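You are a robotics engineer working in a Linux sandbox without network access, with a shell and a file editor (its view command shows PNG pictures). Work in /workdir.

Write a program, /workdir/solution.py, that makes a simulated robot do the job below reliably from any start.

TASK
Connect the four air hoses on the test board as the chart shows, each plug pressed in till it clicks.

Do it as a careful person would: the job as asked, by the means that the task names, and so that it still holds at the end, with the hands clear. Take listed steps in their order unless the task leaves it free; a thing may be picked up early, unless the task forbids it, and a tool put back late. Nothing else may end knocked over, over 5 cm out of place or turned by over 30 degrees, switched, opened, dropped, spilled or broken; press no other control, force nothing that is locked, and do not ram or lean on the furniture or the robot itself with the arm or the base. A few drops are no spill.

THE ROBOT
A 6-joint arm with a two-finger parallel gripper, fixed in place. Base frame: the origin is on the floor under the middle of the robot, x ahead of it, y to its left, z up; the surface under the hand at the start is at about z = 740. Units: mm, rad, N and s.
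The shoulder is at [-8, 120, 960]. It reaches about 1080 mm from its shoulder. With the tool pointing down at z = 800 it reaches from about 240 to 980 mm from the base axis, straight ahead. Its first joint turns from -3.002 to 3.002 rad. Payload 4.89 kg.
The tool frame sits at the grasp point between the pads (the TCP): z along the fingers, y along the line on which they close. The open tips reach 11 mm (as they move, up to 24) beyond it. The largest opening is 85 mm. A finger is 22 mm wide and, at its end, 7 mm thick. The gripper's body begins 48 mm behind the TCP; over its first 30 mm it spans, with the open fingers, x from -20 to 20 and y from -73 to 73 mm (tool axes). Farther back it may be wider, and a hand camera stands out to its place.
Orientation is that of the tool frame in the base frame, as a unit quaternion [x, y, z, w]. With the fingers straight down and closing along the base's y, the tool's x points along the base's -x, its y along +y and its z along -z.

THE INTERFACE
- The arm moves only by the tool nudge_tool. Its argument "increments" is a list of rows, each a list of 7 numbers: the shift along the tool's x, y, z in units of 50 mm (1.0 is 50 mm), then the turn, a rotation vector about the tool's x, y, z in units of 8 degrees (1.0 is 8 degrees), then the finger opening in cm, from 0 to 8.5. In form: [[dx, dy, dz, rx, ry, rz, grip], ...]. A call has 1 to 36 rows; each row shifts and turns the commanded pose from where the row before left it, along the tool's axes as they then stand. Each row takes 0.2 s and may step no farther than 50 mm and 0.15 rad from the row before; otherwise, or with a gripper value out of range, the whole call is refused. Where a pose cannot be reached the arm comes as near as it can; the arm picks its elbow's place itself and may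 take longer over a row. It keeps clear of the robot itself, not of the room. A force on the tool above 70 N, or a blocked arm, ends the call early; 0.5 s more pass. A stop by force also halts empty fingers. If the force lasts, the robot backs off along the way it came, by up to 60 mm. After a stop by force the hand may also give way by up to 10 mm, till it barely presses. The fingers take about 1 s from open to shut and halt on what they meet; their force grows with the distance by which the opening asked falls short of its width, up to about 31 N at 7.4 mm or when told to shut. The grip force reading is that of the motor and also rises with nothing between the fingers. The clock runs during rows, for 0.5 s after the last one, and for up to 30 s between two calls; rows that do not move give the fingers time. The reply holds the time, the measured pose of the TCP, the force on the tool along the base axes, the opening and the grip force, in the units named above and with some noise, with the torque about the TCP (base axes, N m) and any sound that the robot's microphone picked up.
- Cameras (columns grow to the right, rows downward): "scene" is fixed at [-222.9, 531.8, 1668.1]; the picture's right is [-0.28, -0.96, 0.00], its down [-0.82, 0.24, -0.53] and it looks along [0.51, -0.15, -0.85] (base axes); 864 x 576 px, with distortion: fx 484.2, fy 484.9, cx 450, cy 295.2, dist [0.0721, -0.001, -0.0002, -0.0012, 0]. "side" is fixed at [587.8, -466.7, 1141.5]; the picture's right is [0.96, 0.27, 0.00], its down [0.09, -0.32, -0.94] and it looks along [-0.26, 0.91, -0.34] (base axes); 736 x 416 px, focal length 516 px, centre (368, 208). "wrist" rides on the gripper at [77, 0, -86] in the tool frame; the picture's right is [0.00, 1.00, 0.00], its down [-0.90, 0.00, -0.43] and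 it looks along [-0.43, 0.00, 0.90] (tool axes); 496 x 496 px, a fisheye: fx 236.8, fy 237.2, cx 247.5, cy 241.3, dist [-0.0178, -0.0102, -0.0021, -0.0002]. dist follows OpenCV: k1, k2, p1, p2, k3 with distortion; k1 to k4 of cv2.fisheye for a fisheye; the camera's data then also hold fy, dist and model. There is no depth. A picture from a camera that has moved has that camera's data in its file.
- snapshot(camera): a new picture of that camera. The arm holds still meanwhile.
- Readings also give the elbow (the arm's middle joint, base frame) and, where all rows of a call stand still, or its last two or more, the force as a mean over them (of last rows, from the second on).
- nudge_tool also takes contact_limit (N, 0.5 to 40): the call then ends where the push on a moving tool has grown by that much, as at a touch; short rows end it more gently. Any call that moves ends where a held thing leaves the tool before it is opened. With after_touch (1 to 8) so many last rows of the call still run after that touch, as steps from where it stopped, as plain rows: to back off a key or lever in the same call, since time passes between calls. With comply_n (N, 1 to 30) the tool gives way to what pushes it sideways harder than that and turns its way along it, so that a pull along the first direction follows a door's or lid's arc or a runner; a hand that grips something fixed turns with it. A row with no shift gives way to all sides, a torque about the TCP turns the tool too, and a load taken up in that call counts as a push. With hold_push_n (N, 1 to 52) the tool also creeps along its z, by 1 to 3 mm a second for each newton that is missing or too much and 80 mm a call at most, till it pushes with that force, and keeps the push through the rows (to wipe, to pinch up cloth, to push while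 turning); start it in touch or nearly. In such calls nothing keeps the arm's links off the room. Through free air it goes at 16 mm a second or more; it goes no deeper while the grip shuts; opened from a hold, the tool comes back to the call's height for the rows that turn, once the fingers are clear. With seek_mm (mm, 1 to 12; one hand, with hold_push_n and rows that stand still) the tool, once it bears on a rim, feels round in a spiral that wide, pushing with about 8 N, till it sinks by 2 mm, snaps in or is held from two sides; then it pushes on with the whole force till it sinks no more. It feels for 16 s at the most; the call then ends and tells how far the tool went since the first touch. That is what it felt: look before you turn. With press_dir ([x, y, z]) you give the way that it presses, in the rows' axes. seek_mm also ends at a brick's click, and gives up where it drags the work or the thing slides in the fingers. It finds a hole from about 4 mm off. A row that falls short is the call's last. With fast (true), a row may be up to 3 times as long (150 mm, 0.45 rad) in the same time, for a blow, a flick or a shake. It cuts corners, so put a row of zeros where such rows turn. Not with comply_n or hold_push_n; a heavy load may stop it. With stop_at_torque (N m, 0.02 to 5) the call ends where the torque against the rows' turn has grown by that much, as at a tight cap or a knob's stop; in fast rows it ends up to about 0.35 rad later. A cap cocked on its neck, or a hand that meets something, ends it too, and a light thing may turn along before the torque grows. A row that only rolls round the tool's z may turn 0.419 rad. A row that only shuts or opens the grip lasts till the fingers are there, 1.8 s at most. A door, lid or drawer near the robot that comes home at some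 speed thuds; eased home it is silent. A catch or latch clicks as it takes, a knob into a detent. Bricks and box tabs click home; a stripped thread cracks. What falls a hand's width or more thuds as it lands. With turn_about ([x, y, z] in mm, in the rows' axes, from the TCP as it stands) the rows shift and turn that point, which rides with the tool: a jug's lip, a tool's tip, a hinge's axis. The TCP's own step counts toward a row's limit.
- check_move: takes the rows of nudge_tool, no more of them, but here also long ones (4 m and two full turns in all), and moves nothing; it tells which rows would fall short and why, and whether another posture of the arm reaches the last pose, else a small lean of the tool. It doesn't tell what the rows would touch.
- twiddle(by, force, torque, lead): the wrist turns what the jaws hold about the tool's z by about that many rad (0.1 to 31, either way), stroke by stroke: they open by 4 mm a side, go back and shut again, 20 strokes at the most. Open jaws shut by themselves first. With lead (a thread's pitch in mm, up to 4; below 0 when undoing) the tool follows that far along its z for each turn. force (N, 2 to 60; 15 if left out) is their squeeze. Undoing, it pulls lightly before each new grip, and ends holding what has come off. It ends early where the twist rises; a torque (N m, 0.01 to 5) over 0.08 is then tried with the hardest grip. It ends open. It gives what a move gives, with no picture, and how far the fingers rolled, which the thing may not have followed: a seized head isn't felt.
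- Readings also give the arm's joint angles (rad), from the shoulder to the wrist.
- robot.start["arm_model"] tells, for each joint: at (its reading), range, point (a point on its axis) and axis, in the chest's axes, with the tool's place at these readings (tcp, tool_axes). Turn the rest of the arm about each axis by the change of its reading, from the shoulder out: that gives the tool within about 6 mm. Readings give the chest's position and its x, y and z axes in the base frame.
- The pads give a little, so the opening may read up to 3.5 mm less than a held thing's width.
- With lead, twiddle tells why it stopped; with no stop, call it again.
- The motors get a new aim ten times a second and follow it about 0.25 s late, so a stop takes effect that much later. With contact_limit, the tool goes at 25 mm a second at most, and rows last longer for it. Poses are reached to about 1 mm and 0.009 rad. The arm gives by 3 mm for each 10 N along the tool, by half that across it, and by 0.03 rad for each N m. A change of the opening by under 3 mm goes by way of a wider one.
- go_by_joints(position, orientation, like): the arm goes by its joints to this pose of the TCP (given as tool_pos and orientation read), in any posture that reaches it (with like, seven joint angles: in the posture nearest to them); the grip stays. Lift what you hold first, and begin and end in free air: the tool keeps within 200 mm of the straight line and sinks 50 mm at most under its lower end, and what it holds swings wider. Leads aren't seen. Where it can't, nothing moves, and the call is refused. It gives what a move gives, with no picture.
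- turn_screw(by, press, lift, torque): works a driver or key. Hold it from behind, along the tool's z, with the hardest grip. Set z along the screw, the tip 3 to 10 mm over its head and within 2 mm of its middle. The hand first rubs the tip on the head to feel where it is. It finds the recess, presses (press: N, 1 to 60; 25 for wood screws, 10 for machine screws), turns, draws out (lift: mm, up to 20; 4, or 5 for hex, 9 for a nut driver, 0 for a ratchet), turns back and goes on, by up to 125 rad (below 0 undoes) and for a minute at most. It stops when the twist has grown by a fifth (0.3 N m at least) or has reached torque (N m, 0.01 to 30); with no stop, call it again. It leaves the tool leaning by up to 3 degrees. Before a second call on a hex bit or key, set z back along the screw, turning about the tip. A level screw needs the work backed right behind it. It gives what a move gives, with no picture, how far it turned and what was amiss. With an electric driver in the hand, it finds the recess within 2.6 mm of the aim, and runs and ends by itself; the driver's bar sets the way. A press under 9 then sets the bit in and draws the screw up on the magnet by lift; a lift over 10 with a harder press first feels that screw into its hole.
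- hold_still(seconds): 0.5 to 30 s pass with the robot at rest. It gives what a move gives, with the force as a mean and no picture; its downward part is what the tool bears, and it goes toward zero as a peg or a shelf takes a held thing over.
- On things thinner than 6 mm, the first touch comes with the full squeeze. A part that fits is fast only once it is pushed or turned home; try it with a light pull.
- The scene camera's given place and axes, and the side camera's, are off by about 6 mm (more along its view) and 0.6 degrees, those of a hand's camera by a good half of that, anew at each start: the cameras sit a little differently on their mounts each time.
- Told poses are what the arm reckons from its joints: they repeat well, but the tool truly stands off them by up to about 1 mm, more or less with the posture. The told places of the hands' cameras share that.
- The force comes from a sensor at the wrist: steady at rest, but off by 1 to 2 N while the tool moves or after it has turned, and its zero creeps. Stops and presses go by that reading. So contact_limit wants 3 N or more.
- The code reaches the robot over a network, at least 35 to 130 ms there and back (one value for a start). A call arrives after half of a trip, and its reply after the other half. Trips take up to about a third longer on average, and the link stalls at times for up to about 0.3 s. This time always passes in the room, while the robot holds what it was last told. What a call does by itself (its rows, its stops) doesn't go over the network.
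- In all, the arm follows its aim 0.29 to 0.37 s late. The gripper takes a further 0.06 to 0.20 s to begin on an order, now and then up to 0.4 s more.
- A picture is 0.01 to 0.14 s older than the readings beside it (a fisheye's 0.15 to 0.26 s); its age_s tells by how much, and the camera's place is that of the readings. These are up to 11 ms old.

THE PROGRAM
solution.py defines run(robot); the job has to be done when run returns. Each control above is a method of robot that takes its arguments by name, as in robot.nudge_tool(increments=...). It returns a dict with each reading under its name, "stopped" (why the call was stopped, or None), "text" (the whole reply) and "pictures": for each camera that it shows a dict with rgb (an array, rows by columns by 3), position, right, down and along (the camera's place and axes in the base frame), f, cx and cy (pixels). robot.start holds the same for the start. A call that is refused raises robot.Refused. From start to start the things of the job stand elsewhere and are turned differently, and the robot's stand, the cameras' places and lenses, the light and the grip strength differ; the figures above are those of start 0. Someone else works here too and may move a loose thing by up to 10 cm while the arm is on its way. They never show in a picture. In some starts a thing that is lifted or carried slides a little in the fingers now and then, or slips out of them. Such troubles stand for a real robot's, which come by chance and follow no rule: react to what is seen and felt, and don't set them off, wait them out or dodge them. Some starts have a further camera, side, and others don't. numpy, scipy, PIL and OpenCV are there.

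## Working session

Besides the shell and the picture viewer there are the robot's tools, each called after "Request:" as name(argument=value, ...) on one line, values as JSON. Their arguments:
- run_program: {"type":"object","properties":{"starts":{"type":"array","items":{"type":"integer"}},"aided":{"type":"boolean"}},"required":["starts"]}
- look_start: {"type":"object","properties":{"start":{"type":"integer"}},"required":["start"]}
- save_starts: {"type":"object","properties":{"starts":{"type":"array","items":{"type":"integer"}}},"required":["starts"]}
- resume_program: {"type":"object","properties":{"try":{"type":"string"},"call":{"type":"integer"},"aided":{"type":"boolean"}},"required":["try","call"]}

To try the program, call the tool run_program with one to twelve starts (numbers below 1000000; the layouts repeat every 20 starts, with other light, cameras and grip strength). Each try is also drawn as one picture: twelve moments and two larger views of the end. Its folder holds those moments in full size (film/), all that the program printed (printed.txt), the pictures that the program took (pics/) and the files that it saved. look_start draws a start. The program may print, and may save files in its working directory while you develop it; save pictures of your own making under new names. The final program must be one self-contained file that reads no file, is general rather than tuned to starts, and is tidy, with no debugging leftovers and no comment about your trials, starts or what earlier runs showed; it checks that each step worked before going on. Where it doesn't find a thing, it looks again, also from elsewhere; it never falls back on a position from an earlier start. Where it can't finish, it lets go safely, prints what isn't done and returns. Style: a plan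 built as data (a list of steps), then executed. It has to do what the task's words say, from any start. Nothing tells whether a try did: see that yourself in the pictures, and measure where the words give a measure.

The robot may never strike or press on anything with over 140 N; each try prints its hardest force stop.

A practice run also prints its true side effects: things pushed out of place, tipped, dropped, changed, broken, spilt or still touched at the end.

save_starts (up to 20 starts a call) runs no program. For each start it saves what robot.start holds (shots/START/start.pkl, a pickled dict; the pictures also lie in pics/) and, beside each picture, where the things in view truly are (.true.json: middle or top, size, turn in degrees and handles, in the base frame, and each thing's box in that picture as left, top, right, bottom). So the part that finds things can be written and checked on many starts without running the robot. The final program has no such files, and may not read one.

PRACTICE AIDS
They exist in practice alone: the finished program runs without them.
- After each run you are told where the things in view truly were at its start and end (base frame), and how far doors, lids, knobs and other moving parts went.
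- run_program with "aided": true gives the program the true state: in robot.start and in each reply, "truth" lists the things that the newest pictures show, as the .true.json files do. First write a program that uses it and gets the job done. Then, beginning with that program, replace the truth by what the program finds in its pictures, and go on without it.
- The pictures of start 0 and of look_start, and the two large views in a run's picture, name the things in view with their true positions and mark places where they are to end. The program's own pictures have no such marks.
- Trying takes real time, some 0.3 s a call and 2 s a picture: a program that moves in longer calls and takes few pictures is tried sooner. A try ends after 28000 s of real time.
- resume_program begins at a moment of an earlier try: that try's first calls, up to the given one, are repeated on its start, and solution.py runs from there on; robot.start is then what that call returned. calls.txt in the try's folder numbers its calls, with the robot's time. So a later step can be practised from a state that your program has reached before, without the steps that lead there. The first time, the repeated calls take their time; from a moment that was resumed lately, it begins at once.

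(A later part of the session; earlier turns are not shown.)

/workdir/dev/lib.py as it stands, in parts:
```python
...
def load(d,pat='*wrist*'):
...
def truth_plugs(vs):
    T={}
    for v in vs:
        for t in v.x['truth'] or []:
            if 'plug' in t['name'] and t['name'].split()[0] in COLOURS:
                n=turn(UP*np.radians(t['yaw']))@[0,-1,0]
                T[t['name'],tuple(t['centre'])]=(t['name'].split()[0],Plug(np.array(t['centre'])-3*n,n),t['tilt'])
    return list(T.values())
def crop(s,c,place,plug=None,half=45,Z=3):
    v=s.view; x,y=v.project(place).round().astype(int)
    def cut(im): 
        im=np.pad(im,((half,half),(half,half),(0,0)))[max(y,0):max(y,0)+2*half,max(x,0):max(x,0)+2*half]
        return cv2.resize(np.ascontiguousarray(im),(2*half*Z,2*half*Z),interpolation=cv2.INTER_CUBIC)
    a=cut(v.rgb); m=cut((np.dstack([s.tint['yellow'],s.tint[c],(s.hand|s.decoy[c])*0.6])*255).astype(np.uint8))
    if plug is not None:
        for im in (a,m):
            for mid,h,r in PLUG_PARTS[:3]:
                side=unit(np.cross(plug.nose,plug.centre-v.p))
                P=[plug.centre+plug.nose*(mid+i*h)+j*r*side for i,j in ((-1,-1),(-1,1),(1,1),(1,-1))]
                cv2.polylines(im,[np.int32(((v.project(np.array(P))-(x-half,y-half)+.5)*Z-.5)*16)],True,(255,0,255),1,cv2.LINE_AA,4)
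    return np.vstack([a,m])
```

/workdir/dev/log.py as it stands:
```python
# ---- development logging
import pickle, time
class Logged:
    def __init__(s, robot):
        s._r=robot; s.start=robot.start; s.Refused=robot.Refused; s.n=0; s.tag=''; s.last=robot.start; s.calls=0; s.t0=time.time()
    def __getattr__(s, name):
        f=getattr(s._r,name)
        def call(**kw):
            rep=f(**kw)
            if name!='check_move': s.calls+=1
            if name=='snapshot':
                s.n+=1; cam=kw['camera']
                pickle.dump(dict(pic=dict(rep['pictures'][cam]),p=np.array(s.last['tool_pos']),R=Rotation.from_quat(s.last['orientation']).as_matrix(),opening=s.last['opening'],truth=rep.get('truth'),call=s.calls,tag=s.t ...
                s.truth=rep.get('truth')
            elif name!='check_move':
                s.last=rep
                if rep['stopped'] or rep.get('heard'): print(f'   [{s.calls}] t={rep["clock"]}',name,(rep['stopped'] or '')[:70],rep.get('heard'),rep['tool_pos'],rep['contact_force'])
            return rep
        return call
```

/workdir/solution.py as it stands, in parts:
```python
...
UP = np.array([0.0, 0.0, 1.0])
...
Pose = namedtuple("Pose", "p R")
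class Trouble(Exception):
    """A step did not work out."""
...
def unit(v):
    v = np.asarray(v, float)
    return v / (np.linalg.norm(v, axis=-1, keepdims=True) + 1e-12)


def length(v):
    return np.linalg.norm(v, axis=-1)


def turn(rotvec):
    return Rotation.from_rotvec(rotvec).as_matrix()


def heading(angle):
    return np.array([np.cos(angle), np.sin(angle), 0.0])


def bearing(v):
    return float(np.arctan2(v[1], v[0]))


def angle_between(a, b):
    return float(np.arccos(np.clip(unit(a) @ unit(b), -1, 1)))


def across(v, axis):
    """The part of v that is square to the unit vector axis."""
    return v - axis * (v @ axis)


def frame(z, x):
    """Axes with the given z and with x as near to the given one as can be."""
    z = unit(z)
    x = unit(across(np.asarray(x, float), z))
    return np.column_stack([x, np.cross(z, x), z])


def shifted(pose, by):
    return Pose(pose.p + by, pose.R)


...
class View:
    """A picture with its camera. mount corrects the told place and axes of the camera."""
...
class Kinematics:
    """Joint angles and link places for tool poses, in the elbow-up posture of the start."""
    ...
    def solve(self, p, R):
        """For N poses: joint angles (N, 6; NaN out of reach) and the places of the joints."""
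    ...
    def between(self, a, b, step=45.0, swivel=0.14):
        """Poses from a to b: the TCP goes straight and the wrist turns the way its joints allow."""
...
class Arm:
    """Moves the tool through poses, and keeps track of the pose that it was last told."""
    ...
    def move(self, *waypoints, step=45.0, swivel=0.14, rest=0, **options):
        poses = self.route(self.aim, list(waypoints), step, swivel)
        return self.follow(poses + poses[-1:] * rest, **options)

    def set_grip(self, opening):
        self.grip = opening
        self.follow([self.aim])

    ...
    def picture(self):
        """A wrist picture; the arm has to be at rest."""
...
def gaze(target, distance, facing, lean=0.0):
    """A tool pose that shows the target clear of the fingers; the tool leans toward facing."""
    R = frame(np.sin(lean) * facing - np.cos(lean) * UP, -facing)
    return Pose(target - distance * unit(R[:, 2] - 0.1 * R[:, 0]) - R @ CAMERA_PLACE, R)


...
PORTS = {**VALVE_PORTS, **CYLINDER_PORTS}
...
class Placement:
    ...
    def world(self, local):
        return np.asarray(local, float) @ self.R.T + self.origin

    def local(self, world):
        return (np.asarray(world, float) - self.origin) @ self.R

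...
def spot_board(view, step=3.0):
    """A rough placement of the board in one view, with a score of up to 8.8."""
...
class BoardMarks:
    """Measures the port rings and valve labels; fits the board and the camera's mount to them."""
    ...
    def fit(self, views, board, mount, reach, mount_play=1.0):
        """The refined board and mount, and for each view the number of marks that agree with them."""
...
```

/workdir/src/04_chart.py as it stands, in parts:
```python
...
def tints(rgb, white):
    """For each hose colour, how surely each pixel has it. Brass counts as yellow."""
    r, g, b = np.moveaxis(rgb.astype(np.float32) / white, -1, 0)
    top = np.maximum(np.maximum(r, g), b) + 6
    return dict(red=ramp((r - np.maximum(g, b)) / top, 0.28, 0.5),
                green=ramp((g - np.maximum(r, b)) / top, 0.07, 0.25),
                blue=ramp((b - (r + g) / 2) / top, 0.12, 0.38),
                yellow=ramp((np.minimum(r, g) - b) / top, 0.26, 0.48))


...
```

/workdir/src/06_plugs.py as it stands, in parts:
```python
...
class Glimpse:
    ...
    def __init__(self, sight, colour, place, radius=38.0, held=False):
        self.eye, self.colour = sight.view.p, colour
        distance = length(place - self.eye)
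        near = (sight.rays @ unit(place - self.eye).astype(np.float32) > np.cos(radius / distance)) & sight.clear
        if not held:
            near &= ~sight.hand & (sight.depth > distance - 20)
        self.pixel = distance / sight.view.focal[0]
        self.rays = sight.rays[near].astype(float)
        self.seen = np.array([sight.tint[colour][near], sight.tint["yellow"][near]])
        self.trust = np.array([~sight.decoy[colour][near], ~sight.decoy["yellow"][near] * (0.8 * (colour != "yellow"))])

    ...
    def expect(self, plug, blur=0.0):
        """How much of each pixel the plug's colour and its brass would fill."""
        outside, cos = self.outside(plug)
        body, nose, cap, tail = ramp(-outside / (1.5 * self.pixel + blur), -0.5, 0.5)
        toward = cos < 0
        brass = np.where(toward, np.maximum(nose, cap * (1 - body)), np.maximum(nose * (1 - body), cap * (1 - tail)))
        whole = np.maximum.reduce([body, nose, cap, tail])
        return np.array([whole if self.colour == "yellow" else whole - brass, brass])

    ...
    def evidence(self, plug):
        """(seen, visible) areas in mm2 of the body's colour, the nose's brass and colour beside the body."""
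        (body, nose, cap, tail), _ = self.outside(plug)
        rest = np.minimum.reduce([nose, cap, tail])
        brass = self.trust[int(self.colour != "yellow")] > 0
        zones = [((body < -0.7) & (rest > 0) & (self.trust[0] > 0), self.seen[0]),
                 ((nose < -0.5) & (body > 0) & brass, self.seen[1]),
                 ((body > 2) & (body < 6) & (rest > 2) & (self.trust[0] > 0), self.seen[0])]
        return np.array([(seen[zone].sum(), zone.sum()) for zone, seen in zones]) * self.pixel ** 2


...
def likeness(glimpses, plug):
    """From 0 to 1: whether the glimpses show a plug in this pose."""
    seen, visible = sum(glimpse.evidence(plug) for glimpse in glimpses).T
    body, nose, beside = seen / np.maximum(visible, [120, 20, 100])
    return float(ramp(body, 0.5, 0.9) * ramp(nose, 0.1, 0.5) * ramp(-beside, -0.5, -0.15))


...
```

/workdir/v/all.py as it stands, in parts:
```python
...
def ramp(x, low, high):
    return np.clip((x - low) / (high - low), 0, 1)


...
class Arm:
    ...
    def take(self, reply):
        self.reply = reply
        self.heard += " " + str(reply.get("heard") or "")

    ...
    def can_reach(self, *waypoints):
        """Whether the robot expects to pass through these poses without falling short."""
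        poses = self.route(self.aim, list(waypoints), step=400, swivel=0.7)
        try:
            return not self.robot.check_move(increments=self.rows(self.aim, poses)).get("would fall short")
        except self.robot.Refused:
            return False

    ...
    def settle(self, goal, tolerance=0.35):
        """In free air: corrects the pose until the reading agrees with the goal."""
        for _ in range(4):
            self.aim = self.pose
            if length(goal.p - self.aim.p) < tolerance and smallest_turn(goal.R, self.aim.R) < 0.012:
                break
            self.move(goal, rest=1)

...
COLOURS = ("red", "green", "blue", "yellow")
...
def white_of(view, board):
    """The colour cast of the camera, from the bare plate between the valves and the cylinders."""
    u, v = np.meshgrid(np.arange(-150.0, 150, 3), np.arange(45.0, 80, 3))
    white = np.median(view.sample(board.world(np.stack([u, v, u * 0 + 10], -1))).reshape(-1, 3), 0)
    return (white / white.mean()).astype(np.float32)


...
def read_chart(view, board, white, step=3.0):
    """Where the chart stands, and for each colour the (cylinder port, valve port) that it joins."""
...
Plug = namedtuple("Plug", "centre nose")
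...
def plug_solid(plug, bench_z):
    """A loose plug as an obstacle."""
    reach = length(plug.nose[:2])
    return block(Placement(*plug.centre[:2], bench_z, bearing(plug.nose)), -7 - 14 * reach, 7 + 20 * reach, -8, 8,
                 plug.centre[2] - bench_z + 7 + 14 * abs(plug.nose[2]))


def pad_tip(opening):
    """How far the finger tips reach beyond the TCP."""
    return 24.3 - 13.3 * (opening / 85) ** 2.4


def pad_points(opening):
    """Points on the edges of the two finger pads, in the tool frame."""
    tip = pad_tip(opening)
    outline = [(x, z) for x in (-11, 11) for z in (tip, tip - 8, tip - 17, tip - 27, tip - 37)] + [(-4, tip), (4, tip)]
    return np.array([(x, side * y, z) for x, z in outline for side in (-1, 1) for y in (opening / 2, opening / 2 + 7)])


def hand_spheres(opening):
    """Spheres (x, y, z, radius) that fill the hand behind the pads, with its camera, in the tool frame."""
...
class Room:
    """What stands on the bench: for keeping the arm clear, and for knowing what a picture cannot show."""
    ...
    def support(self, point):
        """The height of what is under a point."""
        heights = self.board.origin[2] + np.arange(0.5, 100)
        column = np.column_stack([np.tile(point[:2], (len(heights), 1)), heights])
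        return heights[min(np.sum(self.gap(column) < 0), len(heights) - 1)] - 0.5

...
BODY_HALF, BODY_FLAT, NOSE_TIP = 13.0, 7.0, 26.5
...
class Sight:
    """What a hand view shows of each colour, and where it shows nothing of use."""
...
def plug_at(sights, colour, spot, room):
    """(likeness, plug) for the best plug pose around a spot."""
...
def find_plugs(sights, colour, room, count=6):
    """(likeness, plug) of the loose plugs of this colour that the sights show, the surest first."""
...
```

```bash
cd /workdir && python - <<'E'
s=open('src/04_chart.py').read()
s=s.replace('''"""For each hose colour, how surely each pixel has it. Brass counts as yellow."""''','''"""For each hose colour and for brass, how surely each pixel has it. Yellow passes for brass too."""''')
s=s.replace('''    return dict(red=ramp((r - np.maximum(g, b)) / top, 0.28, 0.5),''','''    warmth = (np.minimum(r, g) - b) / top
    return dict(red=ramp((r - np.maximum(g, b)) / top, 0.24, 0.46),''')
s=s.replace('''yellow=ramp((np.minimum(r, g) - b) / top, 0.26, 0.48))''','''yellow=ramp(warmth, 0.23, 0.45), brass=ramp(warmth, 0.18, 0.33))''')
open('src/04_chart.py','w').write(s)
s=open('src/06_plugs.py').read()
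s=s.replace('''sight.tint["yellow"][near]])''','''sight.tint["brass"][near]])''')
s=s.replace('''~sight.decoy["yellow"][near] * (0.8 * (colour != "yellow"))])''','''~sight.decoy["yellow"][near] * 0.7])''')
s=s.replace('''        return np.array([whole if self.colour == "yellow" else whole - brass, brass])''','''        if self.colour == "yellow":
            return np.array([whole - 0.4 * nose * (1 - body), whole])
        return np.array([whole - brass, brass])''')
s=s.replace('''        brass = self.trust[int(self.colour != "yellow")] > 0
''','').replace("(body > 0) & brass,","(body > 0) & (self.trust[1] > 0),")
s=s.replace("ramp(body, 0.5, 0.9) * ramp(nose, 0.1, 0.5)","ramp(body, 0.45, 0.85) * ramp(nose, 0.1, 0.55)")
open('src/06_plugs.py','w').write(s)
E
sed -i "s/s.tint\['yellow'\]/s.tint['brass']/" dev/lib.py
python dev/tp.py "dict(red=[0,1,2,6,7],yellow=[0,1,2,6,7],green=[0,1,2,6,7],blue=[0,1,2,6,7])" 0 10 | awk '{print substr($0,1,170)}' | grep -v "1.00.*1.00 ax.*[0-9]$" | grep -v 007;  python dev/tp.py "dict(red=[10,11],yellow=[10,11],green=[8,9],blue=[8,9])" 0 10 | grep yellow
```

```text
  yellow 0.3s  | 0.96 ax  0.3 lat  0.6 z -1.2 yaw  -0 pit -2 | 0.90 ax  0.2 lat  0.2 z -1.1 yaw  -1 pit -1
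  red    0.8s  | 0.84 ax -0.3 lat  0.2 z -2.4 yaw   0 pit -0 | 0.74 ax -1.6 lat  0.4 z -1.0 yaw  -3 pit-10
  blue   0.8s  | 1.00 ax -0.5 lat  0.9 z -0.4 yaw  -0 pit  1 | 0.92 ax -0.2 lat  0.6 z -0.1 yaw  -0 pit  1
  blue   0.8s  | 1.00 ax  0.5 lat  0.2 z  0.5 yaw  -0 pit  0 | 0.96 ax  1.0 lat  0.9 z  0.2 yaw  -1 pit  1
  yellow 0.3s  | 1.00 ax  0.9 lat  0.0 z -0.5 yaw   0 pit  0 | 0.97 ax  0.0 lat  0.3 z -0.7 yaw   0 pit  0
  red    0.5s  | 1.00 ax  0.6 lat  0.1 z -1.1 yaw  -1 pit -2 | 0.85 ax  0.6 lat -0.5 z -1.3 yaw  -1 pit -3
  yellow 0.3s  | 1.00 ax -0.3 lat  0.3 z -2.3 yaw  -0 pit -2 | 0.99 ax -0.1 lat -0.2 z -2.0 yaw  -0 pit -2
  red    0.5s  | 1.00 ax  0.5 lat  0.2 z -2.2 yaw  -1 pit -4 | 0.78 ax  0.5 lat -0.4 z -1.0 yaw  -1 pit -4
  blue   0.7s  | 1.00 ax  1.1 lat  0.4 z -0.3 yaw   0 pit  1 | 0.82 ax  0.5 lat  0.4 z  0.3 yaw  -1 pit  4
  yellow 0.3s  | 1.00 ax  0.8 lat -0.4 z -0.3 yaw   0 pit  2 | 0.90 ax  1.0 lat -0.3 z -0.5 yaw  -0 pit -0
  yellow 0.4s  | 1.00 ax -0.2 lat -0.8 z  1.2 yaw   2 pit -2 | 1.00 ax  0.2 lat -0.2 z  1.3 yaw  -0 pit  0
  yellow 0.4s  | 1.00 ax -0.7 lat  0.2 z -0.2 yaw  -1 pit  2 | 1.00 ax -0.9 lat  0.4 z -0.6 yaw  -0 pit  1
  yellow 0.5s  | 1.00 ax  0.2 lat -0.9 z  1.0 yaw   1 pit -1 | 1.00 ax  0.4 lat -0.1 z  0.9 yaw   0 pit -0
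  yellow 0.4s  | 1.00 ax  1.0 lat -0.5 z  0.9 yaw   0 pit -0 | 1.00 ax  0.3 lat -0.4 z  1.0 yaw   1 pit -0
  yellow 0.3s  | 1.00 ax -0.2 lat  0.3 z  0.4 yaw  -0 pit  0 T89 | 1.00 ax  0.0 lat -0.7 z  0.5 yaw   2 pit -1
  yellow 0.4s  | 1.00 ax  0.1 lat -1.0 z  1.2 yaw  -0 pit  1 | 1.00 ax -0.6 lat -1.2 z  1.2 yaw  -1 pit  1
  yellow 0.5s  | 1.00 ax  0.7 lat -0.1 z  0.8 yaw  -0 pit -0 | 1.00 ax  0.3 lat -0.3 z  0.5 yaw   1 pit -1
  yellow 0.3s  | 1.00 ax -0.0 lat -0.8 z  0.5 yaw  -0 pit  3 | 1.00 ax -0.8 lat -0.1 z  0.0 yaw   1 pit -1
  yellow 0.4s  | 1.00 ax  0.4 lat -0.8 z  1.2 yaw  -1 pit  1 | 1.00 ax  0.2 lat -0.7 z  1.2 yaw  -0 pit  0
  yellow 0.4s  | 1.00 ax  0.6 lat -0.9 z  1.2 yaw   0 pit -0 | 1.00 ax  0.9 lat -0.6 z  0.9 yaw   0 pit  0
```

```bash
cd /workdir && cat > src/07_planner.py <<'E'
# ---------------------------------------------------------------- choosing poses

Grasp = namedtuple("Grasp", "pose held opening cost")

TIP_OVER_PORT = 4.0
LEANS = np.radians([40, 45, 50, 55, 60])


def grasp_pose(plug, lean, skew=0.0, roll=0.0, higher=0.0):
    """The tool pose that takes a plug from behind, leaning over its hose, and the plug as it is then held."""
    down = turn(roll * plug.nose) @ unit(across(-UP - 0.01, plug.nose))
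    ahead = turn(skew * down) @ plug.nose
    cos, sin, tip = np.cos(lean), np.sin(lean), pad_tip(16)
    R = frame(cos * down + sin * ahead, cos * ahead - sin * down)
    nose, below = np.array([cos, 0, sin]), np.array([-sin, 0, cos])
    depth = 11 * abs(sin) + tip * cos - (BODY_FLAT - 1 - higher)
    along = 11 * cos + tip * sin + TIP_OVER_PORT - BODY_HALF if lean > 0.6 else tip * sin
    held = Plug(depth * below + along * nose, nose)
    return Pose(plug.centre - R @ held.centre, R), held


def seat_pose(held, port, facing):
    """The tool pose in which a held plug sits home in a port, with the fingers pointing toward facing."""
    R = frame(-UP, facing) @ frame(held.nose, UP).T
    return Pose(port + BODY_HALF * UP - R @ held.centre, R)


def backed(pose, distance):
    return shifted(pose, -distance * pose.R[:, 2])


def placed(points, poses):
    """Points of the tool frame at each of the poses."""
    return np.array([points @ pose.R.T + pose.p for pose in poses])


class Planner:
    """Judges tool poses by how clear the arm stays and how freely its joints can move."""

    def __init__(self, room, kin):
        self.room, self.kin = room, kin

    def margins(self, poses, opening, extra=()):
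        """For each pose, the gap around the hand and the arm, and how awkward the posture is (inf: impossible)."""
        joints, at = self.kin.solve(np.array([pose.p for pose in poses]), np.array([pose.R for pose in poses]))
        spheres = hand_spheres(opening)
        hand = self.room.gap(placed(spheres[:, :3], poses), extra) - spheres[:, 3]
        forearm = at["knuckle"] + (self.kin.elbow_side - self.kin.wrist_side) * at["side"]
        links = np.stack([at["wrist"], at["knuckle"], (at["wrist"] + at["knuckle"]) / 2, forearm,
                          (forearm + at["knuckle"]) / 2, 0.75 * forearm + 0.25 * at["elbow"]], 1)
        arm = self.room.gap(np.nan_to_num(links)) - np.array([68, 68, 50, 68, 55, 55])
        spare = np.minimum(joints - self.kin.limits[:, 0], self.kin.limits[:, 1] - joints).min(1)
        spare = np.minimum.reduce([spare, np.sin(joints[:, 4]) - 0.2, joints[:, 2] - 0.3])
        out = np.sum((at["knuckle"] - self.kin.base) * np.cross(at["side"], UP), -1)
        out = out + 0.4 * np.maximum(at["knuckle"][:, 2] - self.kin.base[2] - 60, 0)
        awkward = 2 * ramp(-spare, -0.35, -0.05) + 3 * ramp(-out, -260, -170)
        return np.minimum(hand.min(1), arm.min(1)), np.where((spare > 0.05) & (out > 165), awkward, np.inf)

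    def costs(self, courses, opening, extra=()):
        """A cost for each course of poses (all of one length): infinite where it can't be done."""
        gap, awkward = self.margins(sum(courses, []), opening, extra)
        gap, awkward = gap.reshape(len(courses), -1).min(1), awkward.reshape(len(courses), -1).max(1)
        return np.where(gap > 1, 4 * ramp(-gap, -14, 0) ** 2 + awkward, np.inf)

    def pad_gaps(self, poses, opening, extra=()):
        return self.room.gap(placed(pad_points(opening), poses), extra).min(1)

    def grasps(self, plug, leans, neighbours):
        """The ways to take a plug, with their costs."""
        extra = [plug_solid(other, self.room.board.origin[2]) for other in neighbours]
        rolls = [0.0] if abs(plug.nose[2]) < 0.4 else np.arange(-5, 7) * np.pi / 6
        ways = list(itertools.product(leans, (0, -0.14, 0.14, -0.28, 0.28), rolls, (0.0, 1.5)))
        poses, helds = zip(*(grasp_pose(plug, *way) for way in ways))
        found = []
        for opening in (34.0, 25.0):
            costs = self.costs([[shifted(pose, rise * UP) for rise in (0, 25, 60, 110)] for pose in poses], opening, extra)
            pads = np.minimum.reduce([self.pad_gaps([shifted(pose, rise * UP) for pose in poses], width, extra)
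                                      for width, rise in ((opening, 0), (opening, 12), (17, 0))])
            around = self.pad_gaps([shifted(pose, 3 * UP) for pose in poses], opening + 3, extra)
            for (_, skew, _, higher), pose, held, cost, pad, near in zip(ways, poses, helds, costs, pads, around):
                if pad > -0.3 and np.isfinite(cost) and 16 + 34 * abs(skew) < opening - 3:
                    cost += 16 * skew ** 2 + higher + (34 - opening) / 12 + ramp(-near, -3, 0)
                    found.append(Grasp(pose, held, opening, cost))
        return sorted(found, key=lambda grasp: grasp.cost)

    def facings(self, held, port, trail):
        """(cost, direction) for the ways to stand over a port; the hose should not have to pass the hand."""
        ways = [heading(angle) for angle in np.arange(36) * np.pi / 18]
        seats = [seat_pose(held, port, way) for way in ways]
        costs = self.costs([[seat, shifted(seat, 45 * UP), backed(seat, 35), shifted(backed(seat, 35), 70 * UP)]
                            for seat in seats], 28)
        costs += [0.9 * angle_between(way, trail) ** 2 for way in ways]
        return sorted(((cost, way) for cost, way in zip(costs, ways) if np.isfinite(cost)), key=lambda way: way[0])

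    def route(self, arm, goal, lowest=0.0):
        """Waypoints to the goal, over the lowest height at which the arm keeps well clear."""
        best, bench_z = (-np.inf, None), self.room.board.origin[2]
        for height in (0, 130, 190, 250, 320, 400):
            ends = [Pose(np.r_[end.p[:2], max(end.p[2], bench_z + height, bench_z + lowest)], end.R) for end in (arm.aim, goal)]
            gap, awkward = self.margins([ends[0]] + self.kin.between(*ends, step=25, swivel=0.1), arm.grip)
            score = min(gap.min(), 25) - 100 * np.isinf(awkward[1:]).any()
            if score > best[0]:
                best = (score, ends + [goal])
        if best[0] < 0:
            raise Trouble("there is no free way for the arm")
        return best[1]


E
cat > dev/e7.py <<'E'
def run(robot):
    robot=Logged(robot); arm=Arm(robot); np.set_printoptions(precision=1,suppress=True,linewidth=200)
    score,board=max((spot_board(View(p)) for p in robot.start['pictures'].values()),key=lambda x:x[0])
    arm.move(Pose(np.r_[arm.aim.p[:2],max(arm.aim.p[2],1060)],arm.aim.R))
    marks=BoardMarks()
    def look(local,dist,yaw,lean,tag):
        robot.tag=tag
        arm.move(arm.gaze(board.world(local),dist,turn(UP*yaw)@board.v,lean),rest=2); arm.aim=arm.pose
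        return arm.picture()
    arm.move(shifted(arm.gaze(board.world([0,40,53]),300,board.v),UP*80))
    views=[look([0,40,53],300,0,0,'top')]
    score,board=spot_board(views[0])
    board,arm.mount,n=marks.fit(views,board,arm.mount,12)
    for args in [([-150,40,0],330,1.3,0,'left'),([-330,20,0],330,0,0,'farleft'),([-40,70,53],230,-0.6,0.5,'tilt'),([0,280,130],330,0,0.8,'chart'),([40,70,53],230,0.6,0.5,'tilt'),([150,40,0],330,-1.3,0,'right'),([330,20,0],330,0,0,'farright')]:
        views.append(look(*args))
        board,arm.mount,n=marks.fit(views,board,arm.mount,7)
    board,arm.mount,n=marks.fit(views,board,arm.mount,2.5); print(n,board.values,'robot',board.local(arm.kin.base))
    pickle.dump((board.values,arm.mount,tuple(arm.camera)),open('cal.pkl','wb'))
    white=white_of(views[0],board); chart,ports=read_chart(views[4],board,white)
    room=Room(board,chart,arm.kin); plan=Planner(room,arm.kin); U,V=board.u,board.v
    sights=[Sight(views[i],white,room) for i in (0,1,2,6,7)]
    for c in COLOURS: room.loose[c]=[p for _,p in find_plugs(sights,c,room)[:2]]; print(c,[board.local(p.centre) for p in room.loose[c]])
    def go(goal,lowest=0,**k):
        ok=arm.move(*plan.route(arm,goal,lowest),rest=2,**k); arm.aim=arm.pose
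        if not ok: print('  SHORT',arm.pose.p-goal.p,arm.reply['text'][:200])
    def see(target,dist,facing,lean,tag):
        opts=[arm.gaze(target,dist,turn(UP*y)@facing,lean) for y in (0,.4,-.4,.8,-.8,1.2,-1.2)]
        cost=plan.costs([[o] for o in opts],85)+np.array([0,.3,.3,.7,.7,1.2,1.2])
        go(opts[int(cost.argmin())],lowest=170); robot.tag=tag
        return Sight(arm.picture(),white,room)
    def snap(tag,cams=('scene',)):
        robot.tag=tag
        for c in cams:
            if c=='wrist': arm.picture()
            elif c in robot.start['pictures']: robot.snapshot(camera=c)
    def truth(c):
        return [(board.local(t['centre']).round(0).tolist(),t['yaw']+45,t['tilt']) for t in robot.truth or [] if t['name']==c+' plug']
    def connect(c,port,other,lay):
        first=other not in room.seated; P=board.port(port); print('==',c,port,'t',arm.reply['clock'])
        arm.grip=85
        guess=np.mean([p.centre for p in room.loose[c]],0)
        s=see(guess,320,V,0,'find')
        for cc in COLOURS:
            if cc==c or len(room.loose[cc])==2:
                f=[p for _,p in find_plugs([s],cc,room)[:2]]
                if len(f)==2 or cc==c: room.loose[cc]=f
        if not room.loose[c]:
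            s=see(board.world([0,40,0]),330,V,0,'find'); room.loose[c]=[p for _,p in find_plugs([s],c,room)[:2]]
        print('  found',[(board.local(p.centre),round(np.degrees(bearing(p.nose@board.R)))) for p in room.loose[c]],truth(c))
        def options(plug):
            others=[p for ps in room.loose.values() for p in ps if length(p.centre-plug.centre)>10]
            if first: trail=(board.world(lay) if lay else plug.centre)-P
            else: trail=unit(board.port(other)-P)+0.5*unit(P-plug.centre)
            trail[2]=0; out=[]
            gs=plan.grasps(plug,LEANS,others)
            for a in LEANS:
                g=next((g for g in gs if abs(g.held.nose[2]-np.sin(a))<1e-3),None)
                if g:
                    out+=[(g.cost+cost+abs(a-0.87)*2,g,h,plug) for cost,h in plan.facings(g.held,P,trail)[:3]]
            return sorted(out,key=lambda o:o[0])
        _,g,h,plug=min((o for p in room.loose[c] for o in options(p)[:1]),key=lambda o:o[0]+length(o[3].centre-P)/200)
        side=np.cross(UP,plug.nose)*[1,1,0]
        ss=[see(plug.centre,190,unit(plug.nose*[1,1,0]*0.0+k*side),0.6,'near') for k in (1,-1)]
        sc,plug=plug_at(ss,c,plug.centre,room)
        rest=room.support(plug.centre)+7; print('  near',round(sc,2),board.local(plug.centre),'pitch',round(np.degrees(np.arcsin(plug.nose[2])),1))
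        if abs(plug.centre[2]-rest)<2 and abs(plug.nose[2])<0.09: plug=Plug(np.r_[plug.centre[:2],rest],unit(plug.nose*[1,1,0]))
        for cost,g,h,_ in options(plug):
            seat=seat_pose(g.held,P,h)
            if arm.can_reach(shifted(g.pose,150*UP),g.pose,shifted(g.pose,150*UP),shifted(seat,120*UP),seat): break
            print('  unreachable',cost,round(np.degrees(bearing(h@board.R))))
        print('  cost',round(cost,1),round(g.cost,1),'lean',round(np.degrees(np.arcsin(g.held.nose[2]))),'skew',round(np.degrees(np.arcsin(g.pose.R[:,1]@plug.nose))),'open',g.opening,'h',round(np.degrees(bearing(h@board.R))))
        arm.grip=g.opening
        go(shifted(g.pose,25*UP),lowest=150); arm.settle(shifted(g.pose,12*UP)); snap('pre',('wrist',))
        ok=arm.move(g.pose,contact_limit=5,rest=1); print('  at',ok,arm.pose.p-g.pose.p)
        arm.set_grip(0); snap('shut',('wrist',)); print('  opening',arm.opening)
        arm.move(shifted(g.pose,90*UP),step=25)
        if first and lay:
            S=board.world(lay); top=Pose(np.r_[g.pose.p[:2]-plug.nose[:2]*60,740+430],frame(-UP,plug.nose))
            arm.move(top,step=25,swivel=0.1,rest=1); snap('hang')
            R=frame(-UP,-h); H=530 if (S-plug.centre)@U*np.sign(lay[0])>300 else 440
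            arm.move(Pose(np.r_[top.p[:2],740+H],top.R),Pose(S-60*h+H*UP,R),step=25,swivel=0.1,rest=3); snap('hang')
            arm.move(Pose(S-60*h+385*UP,R),step=20); 
            mid=Pose((S-60*h+385*UP)*0.4+0.6*(seat.p+UP*150),R)
            arm.move(mid,shifted(seat,UP*70),step=20,swivel=0.08,rest=1)
            room.loose[c]=[Plug(S,U)]
        else:
            go(shifted(seat,UP*60),lowest=170,step=25,swivel=0.1)
            room.loose[c]=[p for p in room.loose[c] if length(p.centre-plug.centre)>10]
        arm.settle(shifted(seat,UP*19)); snap('hover',('wrist',)); print('  hover',arm.pose.p-seat.p,arm.opening,truth(c),PORTS[port])
        f0=arm.force; arm.heard=''
        ok=arm.move(shifted(seat,UP*6),contact_limit=6,rest=1); print('  in',ok,arm.pose.p-seat.p,arm.force-f0)
        if not ok and (arm.pose.p-seat.p)[2]>9:
            snap('rim',('wrist',))
            arm.take(robot.nudge_tool(increments=[[0,0,0,0,0,0,0]]*3,hold_push_n=22,seek_mm=5,press_dir=[float(x) for x in -UP@arm.pose.R]))
            print('  seek',arm.reply['text'][:400],arm.pose.p-seat.p); arm.aim=arm.pose
        if 'snap' not in arm.heard:
            arm.move(shifted(arm.aim,UP*(seat.p[2]-12-arm.aim.p[2])),contact_limit=26); print('  push',arm.pose.p-seat.p,arm.force-f0,arm.heard)
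        if 'snap' not in arm.heard: snap('fail',('wrist','scene','side')); raise Trouble('no click')
        arm.move(shifted(arm.aim,UP*(seat.p[2]+2.5-arm.aim.p[2])),rest=3); print('  pull',arm.pose.p-seat.p,arm.force-f0)
        arm.move(shifted(arm.aim,-UP*2.5)); arm.set_grip(28); room.seated[port]=c
        arm.move(backed(arm.aim,35),shifted(backed(arm.aim,35),UP*120),step=25,rest=1); snap('done',('scene','side'))
    for c,a,b,lay in STRATEGY(robot):
        connect(c,a,b,lay); connect(c,b,a,None)
        arm.grip=85; see(board.world([0,40,0]),380,V,0,'over')
def STRATEGY(robot):
    if robot.start['tool_pos'][0]>300:
        return [('green','CLAMP OPEN','D',None),('yellow','PUSH OUT','B',None),('red','CLAMP SHUT','C',(330,20,0)),('blue','PUSH IN','A',(-320,20,0))]
    return [('green','CLAMP OPEN','D',(300,0,0)),('yellow','PUSH OUT','B',None),('red','C','CLAMP SHUT',None),('blue','PUSH IN','A',(-320,20,0))]
E
cat src/0*.py dev/log.py dev/e7.py > solution.py; python -c "import ast;ast.parse(open('solution.py').read())"
cat > v/t.py <<'E'
exec(open('dev/lib.py').read())
for d in sorted(glob.glob('runs/007*')):
    st=pickle.load(open('shots/%s/start.pkl'%d.split('start')[1],'rb')); kin=Kinematics(st)
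    b,vs=load(d); white=white_of(vs[0],b); chart,ports=read_chart(vs[4],b,white); room=Room(b,chart,kin); plan=Planner(room,kin)
    T=truth_plugs(vs); s=d[9:]+' robot %s '%b.local(kin.base)[:2].round(); t=time.time()
    for c,p,_ in T:
        p=Plug(np.r_[p.centre[:2],b.origin[2]+7],p.nose)
        g=plan.grasps(p,LEANS,[q for _,q,_ in T if length(q.centre-p.centre)>5]); s+=c[0]+(' %.1f '%g[0].cost if g else ' -- ')
    held=grasp_pose(p,0.87)[1]
    for port in 'ABCD': s+=' %s %s'%(port,['%.1f@%d'%(c,np.degrees(bearing(h@b.R))) for c,h in plan.facings(held,b.port(port),b.v)[:1]])
    print(s,'%.1f'%(time.time()-t))
E
python v/t.py
```

```text
start1 robot [  13. -388.] b 0.0 b 0.0 y 0.0 y 0.0 r 0.0 r 0.0 g 0.0 g 0.0  A ['1.0@35'] B ['1.5@15'] C ['1.5@165'] D ['1.2@155'] 0.6
start12 robot [  12. -488.] b 0.0 b 0.0 y 0.0 y 0.0 r 0.0 r 0.0 g 0.5 g 0.0  A ['0.3@55'] B ['0.6@45'] C ['0.6@135'] D ['0.4@125'] 0.6
start14 robot [  13. -437.] b 0.0 b 0.0 y 0.0 y 0.0 r 0.0 r 0.0 g 0.0 g 0.0  A ['0.6@45'] B ['0.8@35'] C ['1.1@145'] D ['0.8@145'] 0.6
start16 robot [ 113. -387.] b 0.0 b 0.0 y 0.0 y 0.0 r 0.0 r 0.0 g 4.4 g 0.0  A ['0.3@55'] B ['0.8@45'] C ['1.2@25'] D ['1.5@15'] 0.6
start19 robot [  13. -538.] b 0.0 b 0.0 y 0.0 y 0.0 r 0.0 r 0.0 g 0.0 g 0.0  A ['0.0@85'] B ['0.1@75'] C ['0.2@65'] D ['0.2@115'] 0.6
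start3 robot [  13. -488.] b 0.0 b 0.0 y 0.0 y 0.0 r 0.0 r 0.0 g 4.5 g 0.4  A ['0.3@55'] B ['0.6@45'] C ['0.6@135'] D ['0.4@125'] 0.6
start5 robot [ -37. -437.] b 0.0 b 0.0 y 0.0 y 0.0 r 0.0 r 0.0 g 0.0 g 0.0  A ['0.8@35'] B ['1.2@25'] C ['0.8@145'] D ['0.6@135'] 0.6
start6 robot [ -37. -538.] b 0.0 b 0.0 y 0.0 y 0.0 r 0.0 r 0.0 g 0.0 g 0.0  A ['0.1@75'] B ['0.2@65'] C ['0.2@115'] D ['0.1@95'] 0.6
start8 robot [ -37. -538.] b 0.0 b 0.0 y 0.0 y 0.0 r 0.3 r 0.0 g 0.4 g 0.0  A ['0.1@75'] B ['0.2@65'] C ['0.2@115'] D ['0.1@95'] 0.6
start9 robot [ 113. -487.] b 0.0 b 0.0 y 0.1 y -- r 0.0 r 0.0 g 0.0 g 0.0  A ['0.0@85'] B ['0.2@65'] C ['0.3@55'] D ['0.6@45'] 0.6
```

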